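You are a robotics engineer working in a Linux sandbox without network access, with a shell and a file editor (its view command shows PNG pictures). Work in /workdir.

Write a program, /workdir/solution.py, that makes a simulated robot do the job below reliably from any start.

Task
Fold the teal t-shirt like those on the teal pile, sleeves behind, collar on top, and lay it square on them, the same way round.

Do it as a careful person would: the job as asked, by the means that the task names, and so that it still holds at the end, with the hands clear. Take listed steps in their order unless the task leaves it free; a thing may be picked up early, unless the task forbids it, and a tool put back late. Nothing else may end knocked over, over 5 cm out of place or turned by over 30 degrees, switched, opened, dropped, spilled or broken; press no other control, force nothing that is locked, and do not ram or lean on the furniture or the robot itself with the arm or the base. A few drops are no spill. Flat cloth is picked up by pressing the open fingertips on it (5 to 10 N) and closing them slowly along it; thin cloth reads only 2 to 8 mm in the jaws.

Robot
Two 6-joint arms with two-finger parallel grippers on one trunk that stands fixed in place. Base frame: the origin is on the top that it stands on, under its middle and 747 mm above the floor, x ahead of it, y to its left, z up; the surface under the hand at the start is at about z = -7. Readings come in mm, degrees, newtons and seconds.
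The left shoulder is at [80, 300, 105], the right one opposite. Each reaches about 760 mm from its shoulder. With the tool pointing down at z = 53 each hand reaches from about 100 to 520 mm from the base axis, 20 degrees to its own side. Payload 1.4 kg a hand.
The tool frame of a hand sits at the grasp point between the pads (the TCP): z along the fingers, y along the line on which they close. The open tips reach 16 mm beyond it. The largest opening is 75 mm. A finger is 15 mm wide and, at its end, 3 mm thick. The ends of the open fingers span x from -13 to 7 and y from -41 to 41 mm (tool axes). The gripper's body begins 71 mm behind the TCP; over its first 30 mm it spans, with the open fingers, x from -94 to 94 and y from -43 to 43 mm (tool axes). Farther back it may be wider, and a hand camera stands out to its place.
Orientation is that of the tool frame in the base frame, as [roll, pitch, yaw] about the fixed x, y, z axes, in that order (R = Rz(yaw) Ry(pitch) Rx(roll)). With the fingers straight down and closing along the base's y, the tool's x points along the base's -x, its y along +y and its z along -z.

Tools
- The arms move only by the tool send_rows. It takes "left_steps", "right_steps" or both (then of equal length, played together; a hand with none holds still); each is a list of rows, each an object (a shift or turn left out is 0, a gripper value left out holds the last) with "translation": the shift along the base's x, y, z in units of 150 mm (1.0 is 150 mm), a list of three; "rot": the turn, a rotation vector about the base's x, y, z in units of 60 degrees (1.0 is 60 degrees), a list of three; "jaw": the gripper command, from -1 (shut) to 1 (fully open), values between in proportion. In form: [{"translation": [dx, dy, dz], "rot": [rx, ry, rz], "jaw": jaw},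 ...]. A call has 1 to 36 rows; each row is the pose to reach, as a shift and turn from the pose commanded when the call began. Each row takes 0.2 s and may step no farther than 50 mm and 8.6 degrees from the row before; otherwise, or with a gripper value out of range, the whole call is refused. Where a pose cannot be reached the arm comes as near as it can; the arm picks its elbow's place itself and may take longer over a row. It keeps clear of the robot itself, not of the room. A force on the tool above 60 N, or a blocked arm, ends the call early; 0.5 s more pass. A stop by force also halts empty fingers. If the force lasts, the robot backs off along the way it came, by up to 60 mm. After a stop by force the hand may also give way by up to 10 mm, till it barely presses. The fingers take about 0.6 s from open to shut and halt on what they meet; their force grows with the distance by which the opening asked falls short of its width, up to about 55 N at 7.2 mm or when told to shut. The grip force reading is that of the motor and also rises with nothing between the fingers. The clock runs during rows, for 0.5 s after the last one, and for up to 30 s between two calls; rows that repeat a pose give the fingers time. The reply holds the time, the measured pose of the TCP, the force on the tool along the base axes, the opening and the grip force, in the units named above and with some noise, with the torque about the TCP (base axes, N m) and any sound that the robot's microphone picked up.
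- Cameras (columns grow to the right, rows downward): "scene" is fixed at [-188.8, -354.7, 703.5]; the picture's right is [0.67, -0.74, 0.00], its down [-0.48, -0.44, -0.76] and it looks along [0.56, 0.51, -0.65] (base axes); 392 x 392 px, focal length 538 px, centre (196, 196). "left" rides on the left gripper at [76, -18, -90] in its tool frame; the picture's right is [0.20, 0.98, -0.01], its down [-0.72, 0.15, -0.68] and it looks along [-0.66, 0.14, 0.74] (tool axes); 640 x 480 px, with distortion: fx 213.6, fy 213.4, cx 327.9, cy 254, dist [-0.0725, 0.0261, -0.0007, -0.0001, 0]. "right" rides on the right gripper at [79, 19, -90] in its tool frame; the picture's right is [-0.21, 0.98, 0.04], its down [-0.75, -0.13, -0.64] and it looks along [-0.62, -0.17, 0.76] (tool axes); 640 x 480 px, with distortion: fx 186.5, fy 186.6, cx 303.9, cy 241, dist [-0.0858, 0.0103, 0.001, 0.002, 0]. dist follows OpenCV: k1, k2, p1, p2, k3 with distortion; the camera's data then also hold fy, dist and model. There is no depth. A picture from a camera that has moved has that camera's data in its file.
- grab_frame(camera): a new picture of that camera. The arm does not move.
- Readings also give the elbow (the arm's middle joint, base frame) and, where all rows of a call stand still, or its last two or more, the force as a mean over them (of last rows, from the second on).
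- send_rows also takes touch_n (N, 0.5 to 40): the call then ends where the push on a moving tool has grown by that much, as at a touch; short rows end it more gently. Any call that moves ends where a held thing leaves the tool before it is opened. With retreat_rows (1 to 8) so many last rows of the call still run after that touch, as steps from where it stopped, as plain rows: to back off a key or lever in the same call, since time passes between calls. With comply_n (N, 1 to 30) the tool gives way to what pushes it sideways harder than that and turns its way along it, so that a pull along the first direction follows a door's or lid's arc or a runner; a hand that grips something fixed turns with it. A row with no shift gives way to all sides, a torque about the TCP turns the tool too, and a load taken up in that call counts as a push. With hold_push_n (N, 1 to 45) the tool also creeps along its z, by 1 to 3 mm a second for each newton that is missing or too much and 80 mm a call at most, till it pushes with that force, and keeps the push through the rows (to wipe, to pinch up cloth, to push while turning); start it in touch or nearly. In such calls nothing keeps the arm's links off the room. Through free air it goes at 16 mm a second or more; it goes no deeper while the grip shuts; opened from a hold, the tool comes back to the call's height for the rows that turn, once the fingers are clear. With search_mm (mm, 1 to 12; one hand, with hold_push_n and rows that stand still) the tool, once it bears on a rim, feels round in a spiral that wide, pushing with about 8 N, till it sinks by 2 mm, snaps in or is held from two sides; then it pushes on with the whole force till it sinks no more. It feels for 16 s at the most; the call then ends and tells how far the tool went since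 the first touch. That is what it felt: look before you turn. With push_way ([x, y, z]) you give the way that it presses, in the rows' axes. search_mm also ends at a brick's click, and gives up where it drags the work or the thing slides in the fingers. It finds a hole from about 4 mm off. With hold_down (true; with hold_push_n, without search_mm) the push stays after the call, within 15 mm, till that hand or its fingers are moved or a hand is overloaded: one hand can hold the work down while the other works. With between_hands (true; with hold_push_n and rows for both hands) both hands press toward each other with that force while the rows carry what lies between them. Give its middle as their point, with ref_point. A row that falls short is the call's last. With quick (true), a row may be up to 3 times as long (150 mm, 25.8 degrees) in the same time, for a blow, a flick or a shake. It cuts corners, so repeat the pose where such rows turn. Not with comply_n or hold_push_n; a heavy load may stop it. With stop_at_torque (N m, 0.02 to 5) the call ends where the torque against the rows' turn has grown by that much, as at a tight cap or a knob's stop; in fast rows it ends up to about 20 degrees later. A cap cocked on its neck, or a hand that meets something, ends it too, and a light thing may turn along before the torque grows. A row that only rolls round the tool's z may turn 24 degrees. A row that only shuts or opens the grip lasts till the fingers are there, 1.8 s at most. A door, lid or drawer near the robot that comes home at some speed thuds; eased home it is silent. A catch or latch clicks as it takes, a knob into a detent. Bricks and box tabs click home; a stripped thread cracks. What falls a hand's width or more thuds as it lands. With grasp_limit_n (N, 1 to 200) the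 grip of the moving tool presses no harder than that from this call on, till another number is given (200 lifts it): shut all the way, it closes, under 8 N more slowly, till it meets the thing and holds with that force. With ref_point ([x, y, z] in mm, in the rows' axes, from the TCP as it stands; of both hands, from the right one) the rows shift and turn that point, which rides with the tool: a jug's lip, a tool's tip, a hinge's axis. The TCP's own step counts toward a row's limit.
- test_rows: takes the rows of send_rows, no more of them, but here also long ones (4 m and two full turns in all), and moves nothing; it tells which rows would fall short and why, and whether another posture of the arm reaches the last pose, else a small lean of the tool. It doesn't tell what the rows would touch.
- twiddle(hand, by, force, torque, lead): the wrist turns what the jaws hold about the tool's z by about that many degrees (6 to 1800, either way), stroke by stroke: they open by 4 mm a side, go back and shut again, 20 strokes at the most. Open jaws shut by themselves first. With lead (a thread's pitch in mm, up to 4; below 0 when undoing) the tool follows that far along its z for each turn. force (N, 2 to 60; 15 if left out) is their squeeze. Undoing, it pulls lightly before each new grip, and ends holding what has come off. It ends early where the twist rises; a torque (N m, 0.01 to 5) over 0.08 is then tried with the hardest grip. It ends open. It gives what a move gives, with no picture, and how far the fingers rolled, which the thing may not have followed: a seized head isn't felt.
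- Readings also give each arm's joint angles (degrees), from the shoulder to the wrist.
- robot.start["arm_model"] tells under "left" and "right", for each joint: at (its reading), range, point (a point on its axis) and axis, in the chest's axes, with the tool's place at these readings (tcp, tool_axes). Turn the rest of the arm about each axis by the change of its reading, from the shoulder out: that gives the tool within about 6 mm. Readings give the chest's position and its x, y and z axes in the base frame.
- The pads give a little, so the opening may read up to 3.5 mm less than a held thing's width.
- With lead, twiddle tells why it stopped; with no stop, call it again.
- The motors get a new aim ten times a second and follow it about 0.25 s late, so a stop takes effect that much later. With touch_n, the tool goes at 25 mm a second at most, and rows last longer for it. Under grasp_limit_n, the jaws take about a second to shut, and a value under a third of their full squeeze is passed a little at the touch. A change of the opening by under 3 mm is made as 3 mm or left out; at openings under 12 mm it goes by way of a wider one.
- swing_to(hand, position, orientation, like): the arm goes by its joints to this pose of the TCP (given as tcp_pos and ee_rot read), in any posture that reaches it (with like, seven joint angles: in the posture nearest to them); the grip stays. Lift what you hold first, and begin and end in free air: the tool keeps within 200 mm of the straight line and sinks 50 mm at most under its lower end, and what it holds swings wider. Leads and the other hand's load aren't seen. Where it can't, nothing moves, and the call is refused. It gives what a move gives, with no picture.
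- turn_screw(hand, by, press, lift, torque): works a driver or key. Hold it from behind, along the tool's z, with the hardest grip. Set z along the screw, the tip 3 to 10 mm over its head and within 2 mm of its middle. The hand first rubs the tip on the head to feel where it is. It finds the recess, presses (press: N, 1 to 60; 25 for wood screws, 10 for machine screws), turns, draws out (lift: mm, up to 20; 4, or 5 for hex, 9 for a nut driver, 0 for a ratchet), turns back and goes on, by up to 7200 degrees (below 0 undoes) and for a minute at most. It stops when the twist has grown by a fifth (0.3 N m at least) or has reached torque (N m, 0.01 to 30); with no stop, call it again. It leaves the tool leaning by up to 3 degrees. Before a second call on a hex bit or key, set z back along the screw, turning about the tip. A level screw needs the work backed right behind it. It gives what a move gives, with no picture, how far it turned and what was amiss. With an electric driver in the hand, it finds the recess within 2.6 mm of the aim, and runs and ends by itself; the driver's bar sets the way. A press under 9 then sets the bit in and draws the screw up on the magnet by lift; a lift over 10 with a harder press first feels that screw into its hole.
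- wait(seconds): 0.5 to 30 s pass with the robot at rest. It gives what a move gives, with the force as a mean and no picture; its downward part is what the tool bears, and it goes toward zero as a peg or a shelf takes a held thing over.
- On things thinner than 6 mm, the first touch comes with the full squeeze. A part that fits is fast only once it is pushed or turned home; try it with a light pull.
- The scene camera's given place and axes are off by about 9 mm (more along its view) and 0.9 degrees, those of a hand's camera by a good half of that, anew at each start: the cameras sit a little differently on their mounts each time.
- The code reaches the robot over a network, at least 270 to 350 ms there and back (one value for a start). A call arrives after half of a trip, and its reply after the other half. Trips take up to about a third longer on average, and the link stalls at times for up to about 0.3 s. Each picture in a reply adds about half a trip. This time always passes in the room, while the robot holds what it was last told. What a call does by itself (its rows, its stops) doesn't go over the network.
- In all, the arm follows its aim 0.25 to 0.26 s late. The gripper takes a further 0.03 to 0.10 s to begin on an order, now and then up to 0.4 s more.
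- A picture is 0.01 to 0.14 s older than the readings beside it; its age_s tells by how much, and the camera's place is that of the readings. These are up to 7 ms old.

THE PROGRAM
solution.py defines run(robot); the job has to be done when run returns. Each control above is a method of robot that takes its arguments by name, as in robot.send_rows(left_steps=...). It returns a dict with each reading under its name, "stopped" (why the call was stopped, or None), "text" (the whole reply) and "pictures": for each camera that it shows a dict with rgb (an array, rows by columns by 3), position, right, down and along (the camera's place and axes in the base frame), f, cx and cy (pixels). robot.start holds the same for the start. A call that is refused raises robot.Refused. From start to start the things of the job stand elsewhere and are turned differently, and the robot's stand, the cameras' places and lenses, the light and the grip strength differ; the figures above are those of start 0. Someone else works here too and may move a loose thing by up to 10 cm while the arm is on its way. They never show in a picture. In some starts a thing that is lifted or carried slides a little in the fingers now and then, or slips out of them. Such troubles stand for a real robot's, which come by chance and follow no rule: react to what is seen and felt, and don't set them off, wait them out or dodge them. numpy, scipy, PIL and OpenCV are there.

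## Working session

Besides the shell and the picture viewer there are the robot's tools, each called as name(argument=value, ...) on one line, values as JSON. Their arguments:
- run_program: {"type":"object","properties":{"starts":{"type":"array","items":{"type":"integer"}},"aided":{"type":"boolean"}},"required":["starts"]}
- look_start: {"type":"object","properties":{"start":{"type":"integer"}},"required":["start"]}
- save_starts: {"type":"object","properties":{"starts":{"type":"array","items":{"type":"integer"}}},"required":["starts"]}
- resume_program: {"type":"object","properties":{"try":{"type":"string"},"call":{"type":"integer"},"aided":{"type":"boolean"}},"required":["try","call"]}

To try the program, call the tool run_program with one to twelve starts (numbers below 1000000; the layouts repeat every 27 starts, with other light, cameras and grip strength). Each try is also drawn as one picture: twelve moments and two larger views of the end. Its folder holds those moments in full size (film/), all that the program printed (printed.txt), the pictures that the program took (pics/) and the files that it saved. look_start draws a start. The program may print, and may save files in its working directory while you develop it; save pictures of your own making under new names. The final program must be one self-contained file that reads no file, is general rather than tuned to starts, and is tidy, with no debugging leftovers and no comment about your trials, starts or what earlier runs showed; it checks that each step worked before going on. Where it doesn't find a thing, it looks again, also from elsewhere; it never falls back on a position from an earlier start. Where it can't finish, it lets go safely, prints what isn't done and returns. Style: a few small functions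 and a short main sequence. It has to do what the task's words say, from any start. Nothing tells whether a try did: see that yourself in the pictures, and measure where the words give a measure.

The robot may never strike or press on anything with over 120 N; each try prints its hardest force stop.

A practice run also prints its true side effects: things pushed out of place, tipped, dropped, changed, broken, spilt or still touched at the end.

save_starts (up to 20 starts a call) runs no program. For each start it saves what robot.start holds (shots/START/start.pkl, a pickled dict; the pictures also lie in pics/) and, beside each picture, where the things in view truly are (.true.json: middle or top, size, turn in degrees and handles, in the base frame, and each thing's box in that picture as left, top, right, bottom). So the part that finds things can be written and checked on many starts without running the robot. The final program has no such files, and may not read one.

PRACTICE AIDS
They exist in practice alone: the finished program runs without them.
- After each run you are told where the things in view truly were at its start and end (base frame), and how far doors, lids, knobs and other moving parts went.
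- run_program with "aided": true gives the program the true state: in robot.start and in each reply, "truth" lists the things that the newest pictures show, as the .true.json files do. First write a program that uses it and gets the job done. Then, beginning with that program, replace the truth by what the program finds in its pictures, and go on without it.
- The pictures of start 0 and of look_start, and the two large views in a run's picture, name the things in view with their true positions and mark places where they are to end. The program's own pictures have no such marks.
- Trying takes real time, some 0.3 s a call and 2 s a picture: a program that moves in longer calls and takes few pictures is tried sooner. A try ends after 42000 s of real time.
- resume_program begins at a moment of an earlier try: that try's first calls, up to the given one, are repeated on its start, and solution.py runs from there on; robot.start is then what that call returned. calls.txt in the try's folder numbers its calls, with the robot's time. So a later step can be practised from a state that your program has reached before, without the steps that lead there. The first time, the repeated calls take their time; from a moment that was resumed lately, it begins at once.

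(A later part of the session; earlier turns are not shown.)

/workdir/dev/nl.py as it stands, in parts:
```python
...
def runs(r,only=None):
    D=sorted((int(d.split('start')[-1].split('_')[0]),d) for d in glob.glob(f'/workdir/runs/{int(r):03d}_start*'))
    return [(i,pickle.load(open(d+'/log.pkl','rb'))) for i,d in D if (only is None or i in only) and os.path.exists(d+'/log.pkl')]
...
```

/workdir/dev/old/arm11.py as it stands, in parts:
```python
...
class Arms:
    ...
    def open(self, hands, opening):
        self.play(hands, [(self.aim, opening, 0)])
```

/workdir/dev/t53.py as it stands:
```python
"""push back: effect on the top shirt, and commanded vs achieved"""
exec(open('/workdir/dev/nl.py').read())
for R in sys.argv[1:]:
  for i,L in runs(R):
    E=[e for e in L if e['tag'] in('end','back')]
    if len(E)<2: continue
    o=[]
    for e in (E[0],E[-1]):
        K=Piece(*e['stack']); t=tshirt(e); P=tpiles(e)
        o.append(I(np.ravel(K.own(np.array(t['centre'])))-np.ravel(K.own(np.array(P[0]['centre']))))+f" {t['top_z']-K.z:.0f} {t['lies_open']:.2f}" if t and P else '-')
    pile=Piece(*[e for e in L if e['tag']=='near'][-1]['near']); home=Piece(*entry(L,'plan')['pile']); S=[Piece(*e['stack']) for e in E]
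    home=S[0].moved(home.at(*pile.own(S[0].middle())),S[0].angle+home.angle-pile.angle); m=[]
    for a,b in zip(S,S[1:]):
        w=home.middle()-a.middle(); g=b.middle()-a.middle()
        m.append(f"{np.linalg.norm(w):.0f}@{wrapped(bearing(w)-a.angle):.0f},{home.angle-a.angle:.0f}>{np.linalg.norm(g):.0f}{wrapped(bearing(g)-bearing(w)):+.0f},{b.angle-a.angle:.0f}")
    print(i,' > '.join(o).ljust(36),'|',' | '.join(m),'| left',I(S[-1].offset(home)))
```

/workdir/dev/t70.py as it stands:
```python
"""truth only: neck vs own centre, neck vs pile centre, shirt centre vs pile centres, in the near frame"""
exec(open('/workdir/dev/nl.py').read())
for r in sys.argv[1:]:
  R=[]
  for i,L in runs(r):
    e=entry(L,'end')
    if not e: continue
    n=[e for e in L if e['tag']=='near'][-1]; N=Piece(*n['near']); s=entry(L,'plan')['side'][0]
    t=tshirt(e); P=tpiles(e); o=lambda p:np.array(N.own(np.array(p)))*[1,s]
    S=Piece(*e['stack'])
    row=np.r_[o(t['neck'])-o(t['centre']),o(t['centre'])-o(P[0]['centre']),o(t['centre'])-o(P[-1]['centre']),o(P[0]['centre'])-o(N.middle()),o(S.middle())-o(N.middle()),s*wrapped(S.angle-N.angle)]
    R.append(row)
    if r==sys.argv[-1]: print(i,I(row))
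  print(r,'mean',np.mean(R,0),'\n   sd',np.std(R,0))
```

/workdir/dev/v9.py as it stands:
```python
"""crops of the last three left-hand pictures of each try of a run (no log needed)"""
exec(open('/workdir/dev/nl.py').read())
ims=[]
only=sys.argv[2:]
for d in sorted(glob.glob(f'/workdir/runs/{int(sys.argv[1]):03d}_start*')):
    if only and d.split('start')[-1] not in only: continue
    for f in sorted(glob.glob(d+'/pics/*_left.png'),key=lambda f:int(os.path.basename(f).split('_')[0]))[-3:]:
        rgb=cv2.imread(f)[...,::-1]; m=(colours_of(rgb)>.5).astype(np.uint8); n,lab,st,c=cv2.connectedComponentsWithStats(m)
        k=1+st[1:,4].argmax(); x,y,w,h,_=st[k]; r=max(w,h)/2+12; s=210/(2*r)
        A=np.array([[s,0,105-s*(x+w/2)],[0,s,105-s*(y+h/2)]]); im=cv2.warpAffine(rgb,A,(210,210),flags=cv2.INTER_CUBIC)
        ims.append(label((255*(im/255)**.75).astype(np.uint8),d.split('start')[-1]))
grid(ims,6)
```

run_program(starts=[2165,2192,2219,2244,2271,2306,2333,2368,2395,2428,2455,2457], aided=true)

```text
start 2165: the program ran to its end; ended at 291 s after 121 calls; force stops 0; side effects: none; picture: runs/038_start2165/film.png
truly, at the start (base frame, mm): teal t-shirt middle [296.0, 12.0, 1.0], its own corners (two of the hem, then the upper outer ends) [[388.0, -260.0, 0.0], [364.0, 16.0, 14.0], [365.0, 281.0, -1.0], [59.0, -120.0, 0.0]], the middle of its top edge [142.0, 134.0, 0.0], 96% lying open; folded teal t-shirt middle [593.0, 213.0, 28.0]; folded teal t-shirt middle [593.0, 205.0, 8.0]
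truly, at the end (base frame, mm): teal t-shirt middle [590.0, 190.0, 38.0], its own corners (two of the hem, then the upper outer ends) [[502.0, 256.0, 31.0], [530.0, 245.0, 30.0], [533.0, 166.0, 27.0], [600.0, 253.0, 37.0]], the middle of its top edge [516.0, 278.0, 34.0], 27% lying open; folded teal t-shirt middle [591.0, 202.0, 20.0]; folded teal t-shirt middle [594.0, 194.0, 5.0]

start 2192: the program ran to its end; ended at 294 s after 121 calls; force stops 0; side effects: none; picture: runs/038_start2192/film.png
truly, at the start (base frame, mm): teal t-shirt middle [296.0, 12.0, 1.0], its own corners (two of the hem, then the upper outer ends) [[388.0, -260.0, 0.0], [364.0, 16.0, 14.0], [365.0, 281.0, -1.0], [59.0, -120.0, 0.0]], the middle of its top edge [142.0, 134.0, 0.0], 96% lying open; folded teal t-shirt middle [593.0, 213.0, 28.0]; folded teal t-shirt middle [593.0, 205.0, 8.0]
truly, at the end (base frame, mm): teal t-shirt middle [577.0, 191.0, 37.0], its own corners (two of the hem, then the upper outer ends) [[495.0, 270.0, 33.0], [518.0, 246.0, 31.0], [519.0, 184.0, 27.0], [601.0, 247.0, 36.0]], the middle of its top edge [502.0, 272.0, 38.0], 27% lying open; folded teal t-shirt middle [583.0, 193.0, 19.0]; folded teal t-shirt middle [585.0, 184.0, 5.0]

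start 2219: the program ran to its end; ended at 289 s after 121 calls; force stops 0; side effects: none; picture: runs/038_start2219/film.png
truly, at the start (base frame, mm): teal t-shirt middle [296.0, 12.0, 1.0], its own corners (two of the hem, then the upper outer ends) [[388.0, -260.0, 0.0], [364.0, 16.0, 14.0], [365.0, 281.0, -1.0], [59.0, -120.0, 0.0]], the middle of its top edge [142.0, 134.0, 0.0], 96% lying open; folded teal t-shirt middle [593.0, 213.0, 28.0]; folded teal t-shirt middle [593.0, 205.0, 8.0]
truly, at the end (base frame, mm): teal t-shirt middle [583.0, 193.0, 37.0], its own corners (two of the hem, then the upper outer ends) [[494.0, 269.0, 32.0], [520.0, 246.0, 30.0], [531.0, 163.0, 27.0], [593.0, 261.0, 37.0]], the middle of its top edge [512.0, 279.0, 37.0], 26% lying open; folded teal t-shirt middle [587.0, 200.0, 19.0]; folded teal t-shirt middle [589.0, 191.0, 5.0]

start 2244: the program ran to its end; ended at 350 s after 148 calls; force stops 0; side effects: none; picture: runs/038_start2244/film.png
truly, at the start (base frame, mm): teal t-shirt middle [359.0, 56.0, 1.0], its own corners (two of the hem, then the upper outer ends) [[618.0, -64.0, 1.0], [556.0, 263.0, 1.0], [200.0, 283.0, 2.0], [294.0, -213.0, 2.0]], the middle of its top edge [160.0, 18.0, 1.0], 100% lying open; folded teal t-shirt middle [419.0, 488.0, 29.0]; folded teal t-shirt middle [427.0, 486.0, 9.0]
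truly, at the end (base frame, mm): teal t-shirt middle [430.0, 493.0, 39.0], its own corners (two of the hem, then the upper outer ends) [[350.0, 476.0, 30.0], [359.0, 493.0, 34.0], [414.0, 430.0, 44.0], [384.0, 522.0, 28.0]], the middle of its top edge [324.0, 448.0, 34.0], 26% lying open; folded teal t-shirt middle [415.0, 490.0, 20.0]; folded teal t-shirt middle [424.0, 490.0, 6.0]

start 2271: the program ran to its end; ended at 363 s after 146 calls; force stops 0; side effects: none; picture: runs/038_start2271/film.png
truly, at the start (base frame, mm): teal t-shirt middle [359.0, 56.0, 1.0], its own corners (two of the hem, then the upper outer ends) [[618.0, -64.0, 1.0], [556.0, 263.0, 1.0], [200.0, 283.0, 2.0], [294.0, -213.0, 2.0]], the middle of its top edge [160.0, 18.0, 1.0], 100% lying open; folded teal t-shirt middle [419.0, 488.0, 29.0]; folded teal t-shirt middle [427.0, 486.0, 9.0]
truly, at the end (base frame, mm): teal t-shirt middle [418.0, 494.0, 40.0], its own corners (two of the hem, then the upper outer ends) [[335.0, 462.0, 30.0], [344.0, 468.0, 33.0], [432.0, 434.0, 44.0], [355.0, 497.0, 31.0]], the middle of its top edge [322.0, 448.0, 37.0], 25% lying open; folded teal t-shirt middle [420.0, 490.0, 21.0]; folded teal t-shirt middle [428.0, 490.0, 6.0]

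start 2306: the program ran to its end; ended at 313 s after 133 calls; force stops 0; side effects: none; picture: runs/038_start2306/film.png
truly, at the start (base frame, mm): teal t-shirt middle [323.0, -125.0, 1.0], its own corners (two of the hem, then the upper outer ends) [[561.0, -282.0, 0.0], [548.0, 51.0, 1.0], [200.0, 123.0, 1.0], [218.0, -381.0, 1.0]], the middle of its top edge [121.0, -132.0, 0.0], 100% lying open; folded teal t-shirt middle [418.0, 244.0, 28.0]; folded teal t-shirt middle [425.0, 239.0, 8.0]
truly, at the end (base frame, mm): teal t-shirt middle [437.0, 245.0, 38.0], its own corners (two of the hem, then the upper outer ends) [[349.0, 239.0, 29.0], [331.0, 223.0, 34.0], [439.0, 183.0, 36.0], [403.0, 293.0, 28.0]], the middle of its top edge [329.0, 213.0, 39.0], 26% lying open; folded teal t-shirt middle [426.0, 243.0, 20.0]; folded teal t-shirt middle [433.0, 240.0, 5.0]

start 2333: the program ran to its end; ended at 305 s after 133 calls; force stops 0; side effects: none; picture: runs/038_start2333/film.png
truly, at the start (base frame, mm): teal t-shirt middle [323.0, -125.0, 1.0], its own corners (two of the hem, then the upper outer ends) [[561.0, -282.0, 0.0], [548.0, 51.0, 1.0], [200.0, 123.0, 1.0], [218.0, -381.0, 1.0]], the middle of its top edge [121.0, -132.0, 0.0], 100% lying open; folded teal t-shirt middle [418.0, 244.0, 28.0]; folded teal t-shirt middle [425.0, 239.0, 8.0]
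truly, at the end (base frame, mm): teal t-shirt middle [437.0, 241.0, 39.0], its own corners (two of the hem, then the upper outer ends) [[350.0, 250.0, 28.0], [329.0, 223.0, 35.0], [441.0, 177.0, 38.0], [400.0, 290.0, 29.0]], the middle of its top edge [328.0, 212.0, 39.0], 25% lying open; folded teal t-shirt middle [427.0, 244.0, 20.0]; folded teal t-shirt middle [434.0, 241.0, 6.0]

start 2368: the program ran to its end; ended at 297 s after 120 calls; force stops 0; side effects: none; picture: runs/038_start2368/film.png
truly, at the start (base frame, mm): teal t-shirt middle [327.0, -19.0, 0.0], its own corners (two of the hem, then the upper outer ends) [[558.0, -187.0, 0.0], [560.0, 146.0, 0.0], [214.0, 234.0, 1.0], [211.0, -270.0, 1.0]], the middle of its top edge [125.0, -18.0, 0.0], 100% lying open; folded teal t-shirt middle [375.0, 420.0, 28.0]; folded teal t-shirt middle [372.0, 412.0, 8.0]
truly, at the end (base frame, mm): teal t-shirt middle [364.0, 405.0, 38.0], its own corners (two of the hem, then the upper outer ends) [[297.0, 489.0, 33.0], [311.0, 473.0, 31.0], [307.0, 392.0, 28.0], [395.0, 454.0, 38.0]], the middle of its top edge [304.0, 502.0, 38.0], 28% lying open; folded teal t-shirt middle [371.0, 416.0, 21.0]; folded teal t-shirt middle [368.0, 410.0, 6.0]

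start 2395: the program ran to its end; ended at 293 s after 120 calls; force stops 0; side effects: none; picture: runs/038_start2395/film.png
truly, at the start (base frame, mm): teal t-shirt middle [327.0, -19.0, 0.0], its own corners (two of the hem, then the upper outer ends) [[558.0, -187.0, 0.0], [560.0, 146.0, 0.0], [214.0, 234.0, 1.0], [211.0, -270.0, 1.0]], the middle of its top edge [125.0, -18.0, 0.0], 100% lying open; folded teal t-shirt middle [375.0, 420.0, 28.0]; folded teal t-shirt middle [372.0, 412.0, 8.0]
truly, at the end (base frame, mm): teal t-shirt middle [371.0, 409.0, 37.0], its own corners (two of the hem, then the upper outer ends) [[306.0, 495.0, 32.0], [327.0, 474.0, 30.0], [312.0, 398.0, 28.0], [402.0, 460.0, 36.0]], the middle of its top edge [317.0, 510.0, 37.0], 28% lying open; folded teal t-shirt middle [375.0, 419.0, 20.0]; folded teal t-shirt middle [372.0, 414.0, 5.0]

start 2428: the program ran to its end; ended at 293 s after 121 calls; force stops 0; side effects: none; picture: runs/038_start2428/film.png
truly, at the start (base frame, mm): teal t-shirt middle [303.0, 36.0, -3.0], its own corners (two of the hem, then the upper outer ends) [[555.0, -98.0, -4.0], [453.0, 133.0, 5.0], [160.0, 274.0, -4.0], [222.0, -226.0, -4.0]], the middle of its top edge [103.0, 13.0, -4.0], 100% lying open; folded teal t-shirt middle [366.0, 373.0, 24.0]; folded teal t-shirt middle [374.0, 369.0, 4.0]
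truly, at the end (base frame, mm): teal t-shirt middle [342.0, 367.0, 36.0], its own corners (two of the hem, then the upper outer ends) [[247.0, 373.0, 27.0], [263.0, 378.0, 31.0], [345.0, 309.0, 33.0], [283.0, 396.0, 26.0]], the middle of its top edge [244.0, 330.0, 36.0], 26% lying open; folded teal t-shirt middle [341.0, 368.0, 16.0]; folded teal t-shirt middle [350.0, 366.0, 1.0]

start 2455: the program ran to its end; ended at 295 s after 133 calls; force stops 0; side effects: none; picture: runs/038_start2455/film.png
truly, at the start (base frame, mm): teal t-shirt middle [303.0, 36.0, -3.0], its own corners (two of the hem, then the upper outer ends) [[555.0, -98.0, -4.0], [453.0, 133.0, 5.0], [160.0, 274.0, -4.0], [222.0, -226.0, -4.0]], the middle of its top edge [103.0, 13.0, -4.0], 100% lying open; folded teal t-shirt middle [366.0, 373.0, 24.0]; folded teal t-shirt middle [374.0, 369.0, 4.0]
truly, at the end (base frame, mm): teal t-shirt middle [363.0, 380.0, 35.0], its own corners (two of the hem, then the upper outer ends) [[274.0, 366.0, 25.0], [254.0, 367.0, 27.0], [381.0, 325.0, 36.0], [318.0, 418.0, 24.0]], the middle of its top edge [269.0, 344.0, 37.0], 26% lying open; folded teal t-shirt middle [365.0, 379.0, 17.0]; folded teal t-shirt middle [374.0, 379.0, 1.0]

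start 2457: the program ran to its end; ended at 320 s after 132 calls; force stops 0; side effects: none; picture: runs/038_start2457/film.png
truly, at the start (base frame, mm): teal t-shirt middle [320.0, -64.0, -5.0], its own corners (two of the hem, then the upper outer ends) [[555.0, -226.0, -6.0], [548.0, 107.0, -5.0], [201.0, 186.0, -5.0], [210.0, -318.0, -5.0]], the middle of its top edge [117.0, -68.0, -6.0], 100% lying open; folded teal t-shirt middle [379.0, 332.0, 22.0]; folded teal t-shirt middle [385.0, 326.0, 2.0]
truly, at the end (base frame, mm): teal t-shirt middle [385.0, 321.0, 33.0], its own corners (two of the hem, then the upper outer ends) [[299.0, 330.0, 25.0], [279.0, 336.0, 26.0], [368.0, 263.0, 31.0], [364.0, 349.0, 21.0]], the middle of its top edge [273.0, 328.0, 31.0], 27% lying open; folded teal t-shirt middle [379.0, 325.0, 14.0]; folded teal t-shirt middle [386.0, 320.0, 0.0]
```

```bash
cd /workdir/dev && export OMP_NUM_THREADS=1 && python t53.py 38 && python t70.py 38 | tail -2; grep -h '!!' ../runs/038*/log.txt | cut -c1-200; cat ../runs/038*/printed.txt; cat > t72.py <<'E'
"""print match right after the lay and at the end"""
exec(open('/workdir/dev/nl.py').read())
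for r in sys.argv[1:]:
    print(r,*[f"{i%27}:{E[0]['sure'][0]:.0f}>{E[-1]['sure'][0]:.0f}" for i,L in runs(r) if (E:=[e for e in L if e['tag'] in('end','back')])])
E
python t72.py 32 35 36 38; python v9.py 38
```

```text
2165 (7,-9) 59 0.27 > (8,-9) 60 0.27      | 248@61,8>247-2,8 | left (11,0)
2192 (-4,-8) 57 0.28 > (-3,-6) 62 0.27    | 242@58,11>229-4,5 | left (22,5)
2219 (1,-9) 59 0.27 > (2,-8) 60 0.26      | 250@63,11>246-3,11 | left (13,0)
2244 (15,-2) 64 0.27 > (15,-4) 62 0.26    | 325@-6,-55>312-4,-79 | 25@130,24>51-14,13 | 27@-91,11>23+5,7 | left (5,4)
2271 (1,3) 64 0.25 > (0,4) 64 0.25        | 337@0,-57>356+10,-31 | 62@-71,-26>60+29,-10 | 31@-133,-17>26+3,-10 | left (5,7)
2306 (12,1) 55 0.26 > (11,-1) 58 0.26     | 79@0,-66>110+22,-48 | 47@-72,-19>59+8,-13 | left (14,6)
2333 (10,-5) 58 0.26 > (9,-5) 59 0.25     | 77@7,-66>104+20,-51 | 42@-63,-15>50+6,-11 | left (10,4)
2368 (5,-12) 60 0.28 > (6,-12) 61 0.28    | 245@155,-6>238+2,3 | left (9,9)
2395 (7,-8) 58 0.28 > (7,-8) 58 0.28      | 242@156,-7>240+1,1 | left (5,8)
2428 (1,-1) 60 0.26 > (1,-1) 61 0.26      | 198@20,-65>198+6,-63 | left (22,2)
2455 (-0,1) 68 0.26 > (-2,2) 68 0.26      | 207@25,-64>221+10,-53 | 40@-27,-11>43+14,-3 | left (10,8)
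2457 (6,-4) 59 0.27 > (6,-4) 60 0.27      | 158@18,-89>172+10,-74 | 31@-19,-14>37-11,-9 | left (9,5)
38 mean [-110.9    2.3    5.4    3.3   -2.     4.5   -5.2    2.3   -2.2    3.9   -1.9] 
   sd [3.8 5.7 5.2 5.5 5.9 2.4 4.1 6.2 4.3 4.3 2.4]
32 0:96>97 1:93>96 3:94>92 4:97>97 6:97>97 7:93>94 9:94>90 11:97>94 12:97>97 14:94>95 15:96>97 22:98>99
35 2:98>97 5:96>89 8:98>98 10:98>98 13:94>93 16:95>95 17:99>98 18:98>94 19:98>95 23:96>96 25:87>93 26:95>94
36 0:98>99 1:98>99 3:97>95 4:97>93 5:98>91 6:89>95 9:95>94 10:97>97 11:98>98 16:94>94 19:94>95 24:98>97
38 5:95>93 5:97>94 5:96>94 3:96>93 3:96>95 11:96>96 11:96>97 19:97>97 19:98>99 25:90>96 25:94>92 0:96>97
```

View /workdir/dev/m.png

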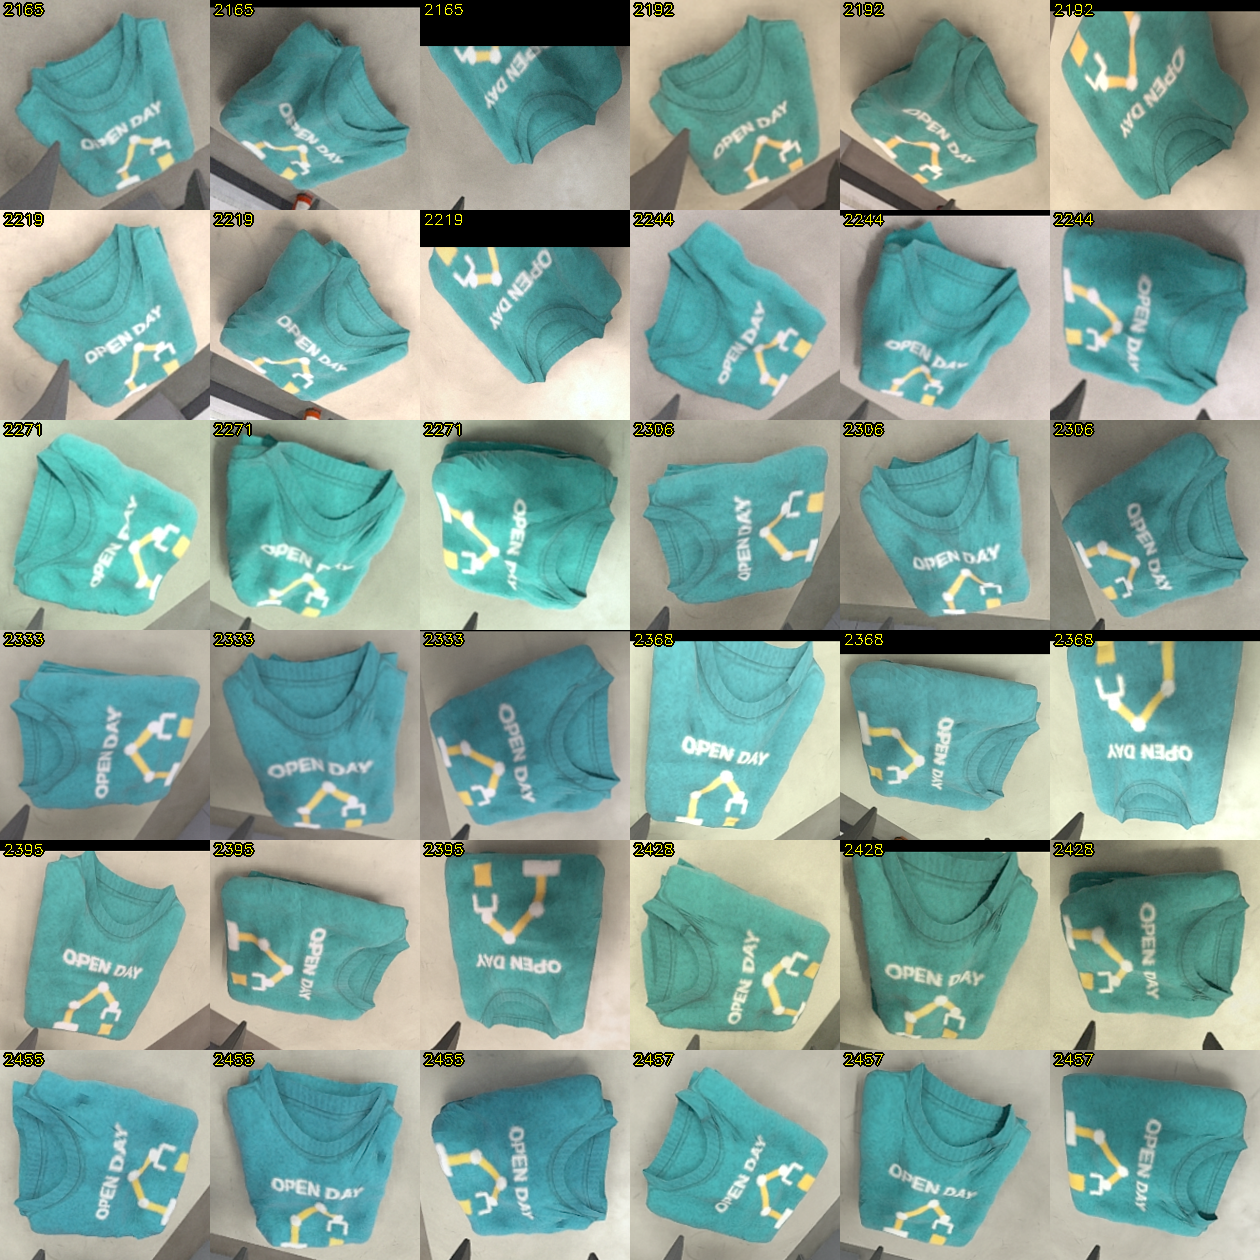

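```bash
cd /workdir && cp dev/a3.py dev/old/a3_038.py && cat dev/a1.py dev/a2.py dev/a3.py > solution.py && cp solution.py dev/old/final_039.py && python -m py_compile solution.py && awk 'length>120{print FILENAME": "FNR": "length}' solution.py; diff dev/old/final_037.py solution.py; rm -rf __pycache__
```

```text
658c658
<     def station(part, clear, up=13):
---
>     def station(part, clear, up=16):
664c664
<         return {'left': Goal(stack.middle() + gone + np.mean(tips, 0) + up * UP, unit(tips[0] - tips[1]), 0.25)}
---
>         return {'left': Goal(stack.middle() + gone + np.mean(tips, 0) + up * UP, unit(tips[0] - tips[1]), 0.52)}
```

run_program(starts=[980980,415125,614392,411231,389832,815952,515477,40730,739113,987312,179639,331643])

```text
start 980980: the program ran to its end; ended at 230 s after 86 calls; force stops 0; side effects: none; picture: runs/039_start980980/film.png
truly, at the start (base frame, mm): teal t-shirt middle [482.0, -331.0, -4.0], its own corners (two of the hem, then the upper outer ends) [[746.0, -223.0, -5.0], [464.0, -47.0, -4.0], [208.0, -294.0, -3.0], [635.0, -562.0, -4.0]], the middle of its top edge [375.0, -503.0, -5.0], 100% lying open; folded teal t-shirt middle [253.0, 39.0, 23.0]; folded teal t-shirt middle [261.0, 41.0, 3.0]
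truly, at the end (base frame, mm): teal t-shirt middle [262.0, 53.0, 35.0], its own corners (two of the hem, then the upper outer ends) [[184.0, 7.0, 23.0], [215.0, -40.0, 31.0], [288.0, 12.0, 30.0], [231.0, 74.0, 22.0]], the middle of its top edge [202.0, -42.0, 37.0], 25% lying open; folded teal t-shirt middle [251.0, 39.0, 16.0]; folded teal t-shirt middle [260.0, 41.0, 1.0]

start 415125: the program ran to its end; ended at 309 s after 118 calls; force stops 0; side effects: none; picture: runs/039_start415125/film.png
truly, at the start (base frame, mm): teal t-shirt middle [320.0, -64.0, -5.0], its own corners (two of the hem, then the upper outer ends) [[555.0, -226.0, -6.0], [548.0, 107.0, -5.0], [201.0, 186.0, -5.0], [210.0, -318.0, -5.0]], the middle of its top edge [117.0, -68.0, -6.0], 100% lying open; folded teal t-shirt middle [379.0, 332.0, 22.0]; folded teal t-shirt middle [385.0, 326.0, 2.0]
truly, at the end (base frame, mm): teal t-shirt middle [374.0, 323.0, 33.0], its own corners (two of the hem, then the upper outer ends) [[285.0, 348.0, 23.0], [270.0, 356.0, 24.0], [365.0, 267.0, 33.0], [353.0, 368.0, 22.0]], the middle of its top edge [267.0, 332.0, 35.0], 25% lying open; folded teal t-shirt middle [375.0, 328.0, 15.0]; folded teal t-shirt middle [381.0, 323.0, 0.0]

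start 614392: the program ran to its end; ended at 284 s after 108 calls; force stops 0; side effects: none; picture: runs/039_start614392/film.png
truly, at the start (base frame, mm): teal t-shirt middle [301.0, -50.0, 2.0], its own corners (two of the hem, then the upper outer ends) [[524.0, -228.0, 1.0], [541.0, 105.0, 2.0], [199.0, 208.0, 2.0], [174.0, -296.0, 2.0]], the middle of its top edge [99.0, -39.0, 1.0], 100% lying open; folded teal t-shirt middle [398.0, 363.0, 29.0]; folded teal t-shirt middle [405.0, 359.0, 9.0]
truly, at the end (base frame, mm): teal t-shirt middle [406.0, 354.0, 40.0], its own corners (two of the hem, then the upper outer ends) [[332.0, 351.0, 32.0], [290.0, 359.0, 38.0], [382.0, 295.0, 38.0], [386.0, 394.0, 30.0]], the middle of its top edge [292.0, 344.0, 41.0], 28% lying open; folded teal t-shirt middle [394.0, 359.0, 22.0]; folded teal t-shirt middle [400.0, 353.0, 7.0]

start 411231: the program ran to its end; ended at 279 s after 109 calls; force stops 0; side effects: none; picture: runs/039_start411231/film.png
truly, at the start (base frame, mm): teal t-shirt middle [289.0, -34.0, -4.0], its own corners (two of the hem, then the upper outer ends) [[548.0, -155.0, -5.0], [487.0, 172.0, -4.0], [131.0, 193.0, -4.0], [223.0, -303.0, -4.0]], the middle of its top edge [90.0, -71.0, -5.0], 100% lying open; folded teal t-shirt middle [378.0, 401.0, 23.0]; folded teal t-shirt middle [386.0, 398.0, 3.0]
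truly, at the end (base frame, mm): teal t-shirt middle [371.0, 387.0, 34.0], its own corners (two of the hem, then the upper outer ends) [[277.0, 397.0, 25.0], [250.0, 391.0, 24.0], [376.0, 323.0, 35.0], [344.0, 407.0, 23.0]], the middle of its top edge [270.0, 351.0, 36.0], 25% lying open; folded teal t-shirt middle [367.0, 391.0, 15.0]; folded teal t-shirt middle [375.0, 387.0, 1.0]

start 389832: the program ran to its end; ended at 334 s after 131 calls; force stops 1, the hardest at 65 N; side effects: none; picture: runs/039_start389832/film.png
truly, at the start (base frame, mm): teal t-shirt middle [316.0, 39.0, -6.0], its own corners (two of the hem, then the upper outer ends) [[586.0, -54.0, -6.0], [490.0, 265.0, -6.0], [134.0, 248.0, -5.0], [279.0, -235.0, -5.0]], the middle of its top edge [122.0, -19.0, -6.0], 100% lying open; folded teal t-shirt middle [367.0, 472.0, 22.0]; folded teal t-shirt middle [374.0, 467.0, 2.0]
truly, at the end (base frame, mm): teal t-shirt middle [394.0, 475.0, 35.0], its own corners (two of the hem, then the upper outer ends) [[394.0, 564.0, 26.0], [422.0, 490.0, 39.0], [353.0, 427.0, 38.0], [343.0, 501.0, 21.0]], the middle of its top edge [262.0, 453.0, 26.0], 27% lying open; folded teal t-shirt middle [366.0, 477.0, 14.0]; folded teal t-shirt middle [373.0, 474.0, -1.0]

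start 815952: the program ran to its end; ended at 287 s after 109 calls; force stops 0; side effects: none; picture: runs/039_start815952/film.png
truly, at the start (base frame, mm): teal t-shirt middle [345.0, -71.0, -2.0], its own corners (two of the hem, then the upper outer ends) [[583.0, -222.0, -4.0], [567.0, 111.0, -3.0], [193.0, 133.0, -4.0], [239.0, -321.0, -3.0]], the middle of its top edge [149.0, -70.0, -4.0], 99% lying open; folded teal t-shirt middle [397.0, 334.0, 25.0]; folded teal t-shirt middle [404.0, 330.0, 5.0]
truly, at the end (base frame, mm): teal t-shirt middle [394.0, 350.0, 35.0], its own corners (two of the hem, then the upper outer ends) [[318.0, 329.0, 26.0], [306.0, 350.0, 28.0], [390.0, 288.0, 36.0], [357.0, 383.0, 24.0]], the middle of its top edge [290.0, 306.0, 35.0], 28% lying open; folded teal t-shirt middle [383.0, 344.0, 17.0]; folded teal t-shirt middle [391.0, 343.0, 2.0]

start 515477: the program ran to its end; ended at 312 s after 118 calls; force stops 0; side effects: none; picture: runs/039_start515477/film.png
truly, at the start (base frame, mm): teal t-shirt middle [291.0, 18.0, -1.0], its own corners (two of the hem, then the upper outer ends) [[516.0, -157.0, -1.0], [529.0, 175.0, -1.0], [187.0, 275.0, 0.0], [166.0, -229.0, 0.0]], the middle of its top edge [88.0, 27.0, -1.0], 100% lying open; folded teal t-shirt middle [338.0, 435.0, 27.0]; folded teal t-shirt middle [344.0, 430.0, 7.0]
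truly, at the end (base frame, mm): teal t-shirt middle [356.0, 434.0, 38.0], its own corners (two of the hem, then the upper outer ends) [[279.0, 441.0, 28.0], [237.0, 442.0, 31.0], [348.0, 373.0, 39.0], [324.0, 478.0, 31.0]], the middle of its top edge [249.0, 427.0, 39.0], 27% lying open; folded teal t-shirt middle [347.0, 440.0, 19.0]; folded teal t-shirt middle [354.0, 437.0, 4.0]

start 40730: the program ran to its end; ended at 363 s after 143 calls; force stops 1, the hardest at 60 N; side effects: none; picture: runs/039_start40730/film.png
truly, at the start (base frame, mm): teal t-shirt middle [357.0, 45.0, -5.0], its own corners (two of the hem, then the upper outer ends) [[615.0, -77.0, -6.0], [555.0, 251.0, -5.0], [199.0, 272.0, -5.0], [291.0, -224.0, -5.0]], the middle of its top edge [158.0, 8.0, -6.0], 100% lying open; folded teal t-shirt middle [386.0, 462.0, 23.0]; folded teal t-shirt middle [394.0, 459.0, 3.0]
truly, at the end (base frame, mm): teal t-shirt middle [394.0, 479.0, 33.0], its own corners (two of the hem, then the upper outer ends) [[319.0, 438.0, 25.0], [315.0, 449.0, 27.0], [392.0, 413.0, 33.0], [388.0, 493.0, 23.0]], the middle of its top edge [303.0, 419.0, 32.0], 26% lying open; folded teal t-shirt middle [388.0, 478.0, 14.0]; folded teal t-shirt middle [396.0, 479.0, 0.0]

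start 739113: the program ran to its end; ended at 315 s after 120 calls; force stops 1, the hardest at 60 N; side effects: none; picture: runs/039_start739113/film.png
truly, at the start (base frame, mm): teal t-shirt middle [299.0, -16.0, -5.0], its own corners (two of the hem, then the upper outer ends) [[546.0, -158.0, -5.0], [512.0, 173.0, -5.0], [159.0, 223.0, -4.0], [211.0, -279.0, -4.0]], the middle of its top edge [97.0, -37.0, -5.0], 100% lying open; folded teal t-shirt middle [392.0, 394.0, 23.0]; folded teal t-shirt middle [400.0, 391.0, 3.0]
truly, at the end (base frame, mm): teal t-shirt middle [410.0, 393.0, 35.0], its own corners (two of the hem, then the upper outer ends) [[335.0, 388.0, 24.0], [295.0, 380.0, 28.0], [389.0, 324.0, 40.0], [385.0, 439.0, 22.0]], the middle of its top edge [299.0, 369.0, 34.0], 27% lying open; folded teal t-shirt middle [400.0, 393.0, 16.0]; folded teal t-shirt middle [409.0, 391.0, 1.0]

start 987312: the program ran to its end; ended at 318 s after 121 calls; force stops 0; side effects: none; picture: runs/039_start987312/film.png
truly, at the start (base frame, mm): teal t-shirt middle [359.0, 56.0, 1.0], its own corners (two of the hem, then the upper outer ends) [[618.0, -64.0, 1.0], [556.0, 263.0, 1.0], [200.0, 283.0, 2.0], [294.0, -213.0, 2.0]], the middle of its top edge [160.0, 18.0, 1.0], 100% lying open; folded teal t-shirt middle [419.0, 488.0, 29.0]; folded teal t-shirt middle [427.0, 486.0, 9.0]
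truly, at the end (base frame, mm): teal t-shirt middle [412.0, 504.0, 38.0], its own corners (two of the hem, then the upper outer ends) [[329.0, 485.0, 31.0], [302.0, 485.0, 33.0], [411.0, 441.0, 40.0], [368.0, 529.0, 29.0]], the middle of its top edge [302.0, 476.0, 37.0], 28% lying open; folded teal t-shirt middle [404.0, 504.0, 20.0]; folded teal t-shirt middle [413.0, 502.0, 6.0]

start 179639: the program ran to its end; ended at 298 s after 119 calls; force stops 0; side effects: none; picture: runs/039_start179639/film.png
truly, at the start (base frame, mm): teal t-shirt middle [317.0, 21.0, -4.0], its own corners (two of the hem, then the upper outer ends) [[573.0, -106.0, -5.0], [518.0, 223.0, -4.0], [163.0, 251.0, -3.0], [245.0, -247.0, -3.0]], the middle of its top edge [117.0, -12.0, -5.0], 100% lying open; folded teal t-shirt middle [429.0, 405.0, 24.0]; folded teal t-shirt middle [435.0, 399.0, 4.0]
truly, at the end (base frame, mm): teal t-shirt middle [446.0, 403.0, 34.0], its own corners (two of the hem, then the upper outer ends) [[372.0, 421.0, 24.0], [353.0, 434.0, 24.0], [415.0, 345.0, 35.0], [436.0, 460.0, 26.0]], the middle of its top edge [336.0, 394.0, 34.0], 27% lying open; folded teal t-shirt middle [436.0, 404.0, 15.0]; folded teal t-shirt middle [442.0, 399.0, 1.0]

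start 331643: the program ran to its end; ended at 307 s after 119 calls; force stops 0; side effects: none; picture: runs/039_start331643/film.png
truly, at the start (base frame, mm): teal t-shirt middle [339.0, -9.0, -6.0], its own corners (two of the hem, then the upper outer ends) [[562.0, -186.0, -6.0], [579.0, 146.0, -6.0], [237.0, 249.0, -5.0], [212.0, -255.0, -5.0]], the middle of its top edge [137.0, 1.0, -6.0], 100% lying open; folded teal t-shirt middle [423.0, 336.0, 22.0]; folded teal t-shirt middle [429.0, 329.0, 2.0]
truly, at the end (base frame, mm): teal t-shirt middle [438.0, 335.0, 32.0], its own corners (two of the hem, then the upper outer ends) [[358.0, 347.0, 24.0], [331.0, 349.0, 29.0], [420.0, 275.0, 33.0], [403.0, 383.0, 24.0]], the middle of its top edge [325.0, 339.0, 33.0], 26% lying open; folded teal t-shirt middle [430.0, 338.0, 14.0]; folded teal t-shirt middle [437.0, 333.0, -1.0]
```

```bash
cd /workdir; for d in runs/039*; do echo "$d: $(cat $d/printed.txt | head -3)"; done; head -c 600 runs/039_start389832/calls.txt; for s in 389832 40730 739113; do echo; echo == $s; grep -n -i -B2 -A1 'stop\|force' runs/039_start$s/calls.txt | cut -c1-260 | head -20; done; cd dev; OMP_NUM_THREADS=1 python v9.py 39
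```

```text
runs/039_start179639: 
runs/039_start331643: 
runs/039_start389832: 
runs/039_start40730: 
runs/039_start411231: 
runs/039_start415125: 
runs/039_start515477: 
runs/039_start614392: 
runs/039_start739113: 
runs/039_start815952: 
runs/039_start980980: 
runs/039_start987312: 
1 4.3 s send_rows
2 4.6 s grab_frame
3 5.1 s grab_frame
4 11.1 s send_rows
5 11.4 s grab_frame
6 11.8 s grab_frame
7 15.2 s send_rows
8 15.5 s grab_frame
9 16.0 s grab_frame
10 21.2 s send_rows
11 21.5 s grab_frame
12 22.0 s grab_frame
13 26.4 s send_rows
14 26.7 s grab_frame
15 27.1 s grab_frame
16 29.8 s send_rows
17 30.1 s grab_frame
18 30.5 s grab_frame
19 34.7 s send_rows
20 35.0 s grab_frame
21 35.5 s grab_frame
22 38.5 s send_rows
23 38.8 s grab_frame
24 39.3 s grab_frame
25 43.4 s send_rows
26 43.8 s grab_frame
27 44.3 s grab_frame
28 48.5 s send_rows
29 49.0 s grab_frame
30 49.5 s gra
== 389832

== 40730

== 739113
```

View /workdir/dev/m.png

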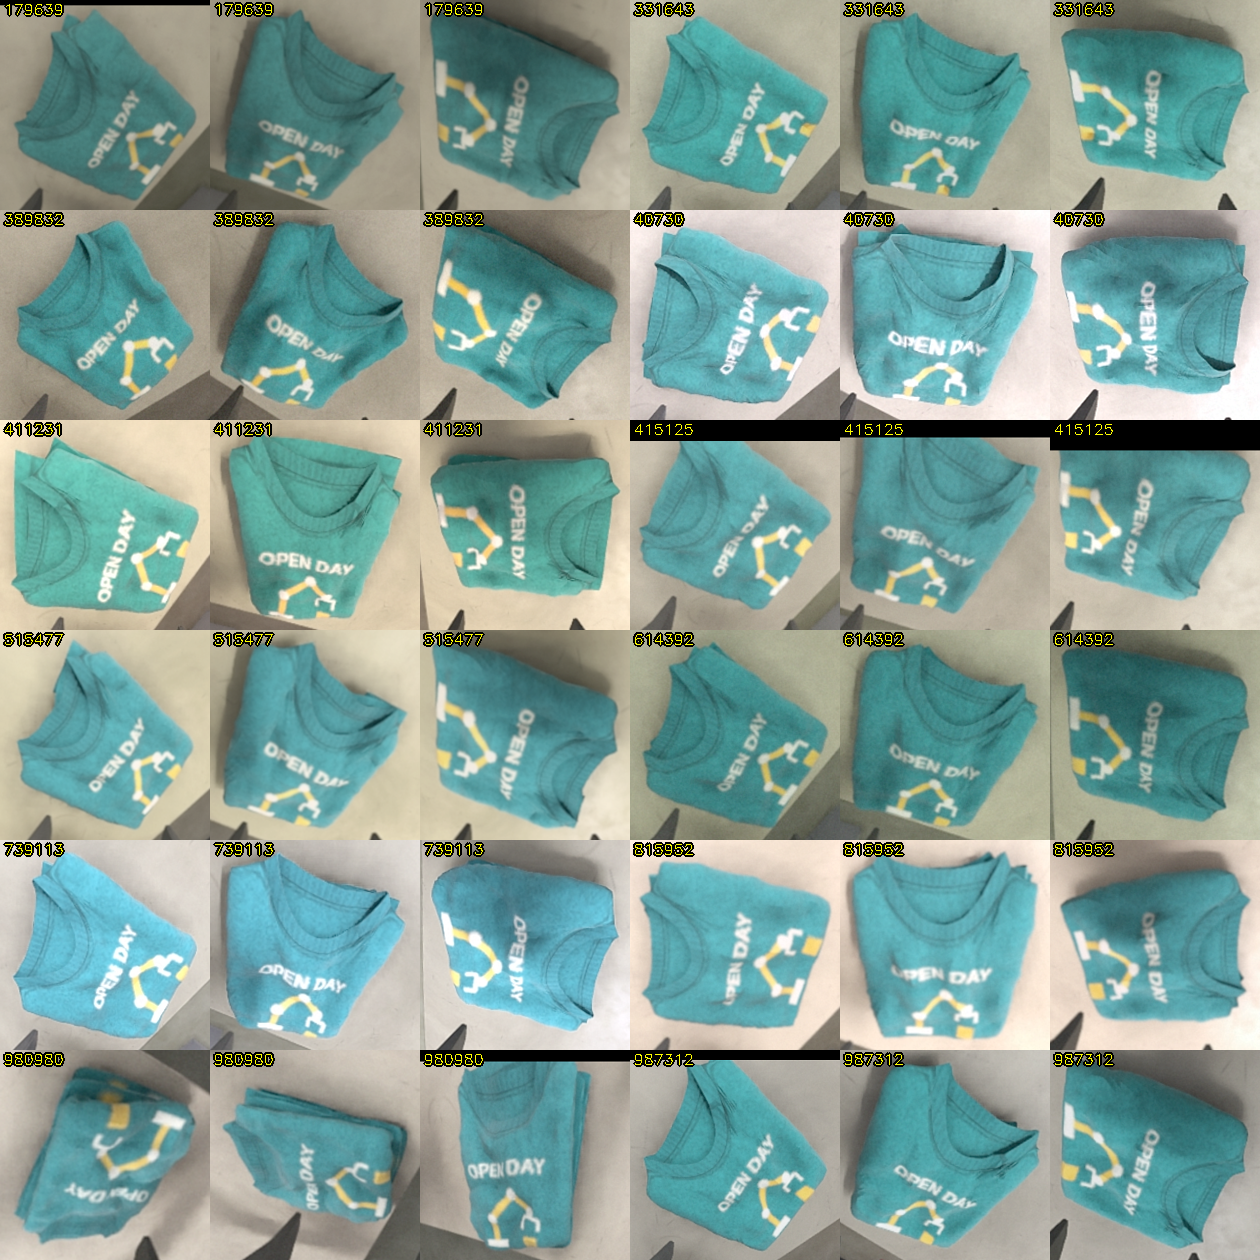

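```bash
cd /workdir/dev && export OMP_NUM_THREADS=1 && cut -c1-190 ../runs/036_start2031/log.txt; cat t38.py; python t38.py 36; python t38.py 38
```

```text
variant 6 None
plan 252 shirt (111,-21,-5,17,1,438,600,2) pile (257,462,-5,6,1,212,184,35) near (402,76,-5,80,1,212,184,35) half (280,-192,-5,42,1,215,600,10) side (1) sure (98)
hover 274 like (83)
shut 304 92.0 | l (272,176,-2) err (-1,0,2) Fz 11.7 gap 4.6 | r (355,-94,-2) err (-2,0,-2) Fz 9.0 gap 2.9 | slant -0.1 -0.7 roll (-42,98)
up 438 100.5 | l (152,-107,245) err (4,6,-1) Fz -7.1 gap 4.0 | r (352,-328,245) err (-6,-0,-4) Fz 1.7 gap 2.7 | slant -30.1 43.8 roll (24,11)
down 534 107.2 | l (328,46,4) err (-3,-8,6) Fz 3.4 gap 4.0 | r (522,-169,4) err (6,2,7) Fz -0.2 gap 2.7 | slant -0.9 4.6 roll (-6,58)
half 582 half (296,-192,-5,44,1,215,600,9) sure (99)
hover 587 like (95)
near 641 near (409,73,-5,84,1,212,184,32) sure (98)
hover 646 like (94)
shut 773 176.1 | l (373,7,-0) err (6,-5,3) Fz 15.3 gap 4.6 | r (260,-99,-2) err (-1,7,4) Fz 15.0 gap 4.6 | slant 0.3 -0.9 roll (71,6)
hang 1002 184.9 | l (313,276,340) err (-4,-4,-5) Fz 4.5 gap 4.3 | r (297,123,347) err (1,0,4) Fz -6.9 gap 3.8 | slant 38.6 53.6 roll (65,-42)
over 1073 188.9 | l (402,268,280) err (2,4,-3) Fz 2.3 gap 4.3 | r (371,117,276) err (-1,3,-1) Fz -6.1 gap 3.8 | slant 36.8 48.7 roll (70,-37)
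over 1129 192.8 | l (568,243,174) err (-2,-1,2) Fz -4.2 gap 4.3 | r (545,90,177) err (-2,-1,-7) Fz -2.1 gap 3.8 | slant 36.4 50.1 roll (77,-59)
low 1208 197.2 | l (385,269,83) err (2,-2,0) Fz -0.6 gap 4.3 | r (369,116,83) err (4,1,-6) Fz 0.8 gap 3.6 | slant 33.0 33.1 roll (69,-31)
laid 1257 199.2 | l (343,274,46) err (2,-2,3) Fz 0.0 gap 4.3 | r (327,120,46) err (3,-1,4) Fz 0.1 gap 3.6 | slant 32.7 34.0 roll (66,-27)
loose 1306 202.6 | l (298,278,126) err (8,2,4) Fz -2.7 gap 27.3 | r (282,125,127) err (-8,6,-1) Fz -3.9 gap 26.6 | slant 30.6 37.0 roll (61,-22)
end 1596 stack (412,73,-5,84,1,215,184,59) sure (89)
back 1771 stack (256,427,-5,0,1,215,184,57) sure (95)
back 1830 stack (260,460,-5,7,1,215,184,58) sure (95)
exec(open('/workdir/dev/nl.py').read())
for R in sys.argv[1:]:
  for i,L in runs(R):
    p=entry(L,'plan'); n=entry(L,'near')
    if not n: continue
    side=p['side'][0]; N=Piece(*n['near']); H=Piece(*entry(L,'half')['half'])
    txt=[l for l in open(glob.glob(f'/workdir/runs/{int(R):03d}_start{i}')[0]+'/log.txt') if l[:4] in('shut','hang')][1:]
    g=[[l.split()[11],l.split()[20]][::-int(side)] for l in txt]
    s=f"{R} {i} s{side:+.0f} collar {'>'.join(x[0] for x in g)} fold {'>'.join(x[1] for x in g)}".ljust(62)
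    t=tshirt(entry(L,'half'))
    if t: c=np.array(t['own_corners'][:2]); s+=' hem u '+I(H.own(c)[0])+' v '+I(H.own(c)[1])
    for tag in ('hang','loose'):
        e=entry(L,tag); t=e and tshirt(e)
        if t:
            c=np.array(t['own_corners'][:2]); u,v=N.own(c); s+=f' | {tag} '+' '.join(I(x) for x in np.c_[u,v*side,c[:,2]-N.z][::int(side)])
    print(s)
36 2025 s+1 collar 6.2>4.5 fold 5.0>4.5                        hem u (9,6) v (-162,166) | hang (27,147,107) (17,124,283) | loose (28,13,40) (6,23,40)
36 2026 s+1 collar 5.2>4.6 fold 6.4>4.6                        hem u (9,17) v (-160,168) | hang (18,128,122) (28,116,294) | loose (46,26,36) (15,22,38)
36 2028 s+1 collar 9.0>4.5 fold 6.2>5.3                        hem u (8,5) v (-162,164) | hang (22,141,108) (21,128,287) | loose (38,31,33) (6,28,38)
36 2029 s+1 collar 6.4>4.8 fold 6.1>4.8                        hem u (8,10) v (-153,170) | hang (17,154,132) (19,125,299) | loose (39,24,39) (11,23,41)
36 2030 s-1 collar 5.1>4.7 fold 4.7>4.4                        hem u (1,12) v (-153,146) | hang (14,132,97) (16,103,291) | loose (30,44,37) (0,49,40)
36 2031 s+1 collar 4.6>3.8 fold 4.6>4.3                        hem u (12,45) v (-177,130) | hang (42,145,74) (49,109,284) | loose (42,67,34) (53,-3,41)
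36 2034 s+1 collar 4.2>3.8 fold 4.9>4.6                        hem u (18,19) v (-167,157) | hang (9,137,111) (21,123,290) | loose (25,30,37) (11,20,38)
36 2035 s+1 collar 4.9>4.3 fold 4.0>3.6                        hem u (2,9) v (-159,164) | hang (15,123,100) (38,126,280) | loose (16,22,42) (21,26,46)
36 2036 s+1 collar 8.4>5.0 fold 7.0>5.0                        hem u (5,15) v (-164,159) | hang (33,118,111) (22,114,286) | loose (36,13,35) (-3,25,41)
36 2041 s+1 collar 5.6>4.5 fold 4.9>4.3                        hem u (-13,-2) v (-156,166) | hang (20,149,102) (-0,135,293) | loose (24,20,39) (-1,12,43)
36 2044 s-1 collar 6.4>4.8 fold 3.6>3.2                        hem u (3,14) v (-154,168) | hang (21,139,97) (2,110,289) | loose (22,24,42) (0,31,46)
36 2049 s+1 collar 6.5>4.8 fold 7.0>6.3                        hem u (9,6) v (-158,162) | hang (5,135,124) (11,119,303) | loose (33,19,31) (3,25,36)
38 2165 s-1 collar 6.1>5.0 fold 4.5>4.2                        hem u (-8,5) v (-164,163) | hang (8,119,110) (7,101,292) | loose (26,23,36) (-4,35,40)
38 2192 s-1 collar 5.0>4.7 fold 6.1>4.7                        hem u (-15,10) v (-161,159) | hang (12,133,106) (5,102,278) | loose (19,28,38) (-16,30,41)
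38 2219 s-1 collar 5.9>4.9 fold 6.3>5.2                        hem u (-11,-2) v (-169,143) | hang (10,120,112) (8,97,285) | loose (23,29,39) (-13,32,42)
38 2244 s+1 collar 4.8>4.1 fold 6.0>4.8                        hem u (3,54) v (-154,160) | hang (20,138,118) (55,119,301) | loose (37,24,37) (52,39,43)
38 2271 s+1 collar 5.0>4.2 fold 5.9>4.5                        hem u (6,21) v (-161,156) | hang (7,127,111) (30,117,296) | loose (14,24,39) (21,23,42)
38 2306 s+1 collar 5.7>4.5 fold 6.3>4.8                        hem u (-9,4) v (-164,164) | hang (13,128,104) (17,116,284) | loose (20,25,36) (-5,14,39)
38 2333 s+1 collar 6.4>4.7 fold 4.3>3.6                        hem u (-1,7) v (-167,137) | hang (14,134,111) (12,111,294) | loose (22,37,35) (-5,16,39)
38 2368 s-1 collar 5.3>4.6 fold 6.2>4.3                        hem u (11,9) v (-155,169) | hang (14,120,94) (-0,117,278) | loose (24,18,40) (1,18,41)
38 2395 s-1 collar 5.0>4.7 fold 4.3>4.0                        hem u (1,13) v (-154,171) | hang (15,119,103) (3,119,283) | loose (34,11,41) (3,19,42)
38 2428 s+1 collar 6.9>6.4 fold 4.1>3.7                        hem u (33,48) v (-174,138) | hang (12,137,110) (41,108,318) | loose (16,34,35) (32,36,37)
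38 2455 s+1 collar 6.7>6.0 fold 6.7>6.0                        hem u (4,8) v (-171,136) | hang (-3,126,109) (13,115,307) | loose (11,23,36) (-2,27,34)
38 2457 s+1 collar 6.2>4.6 fold 4.8>4.1                        hem u (11,5) v (-161,164) | hang (12,140,112) (10,122,291) | loose (26,18,42) (6,23,42)
```

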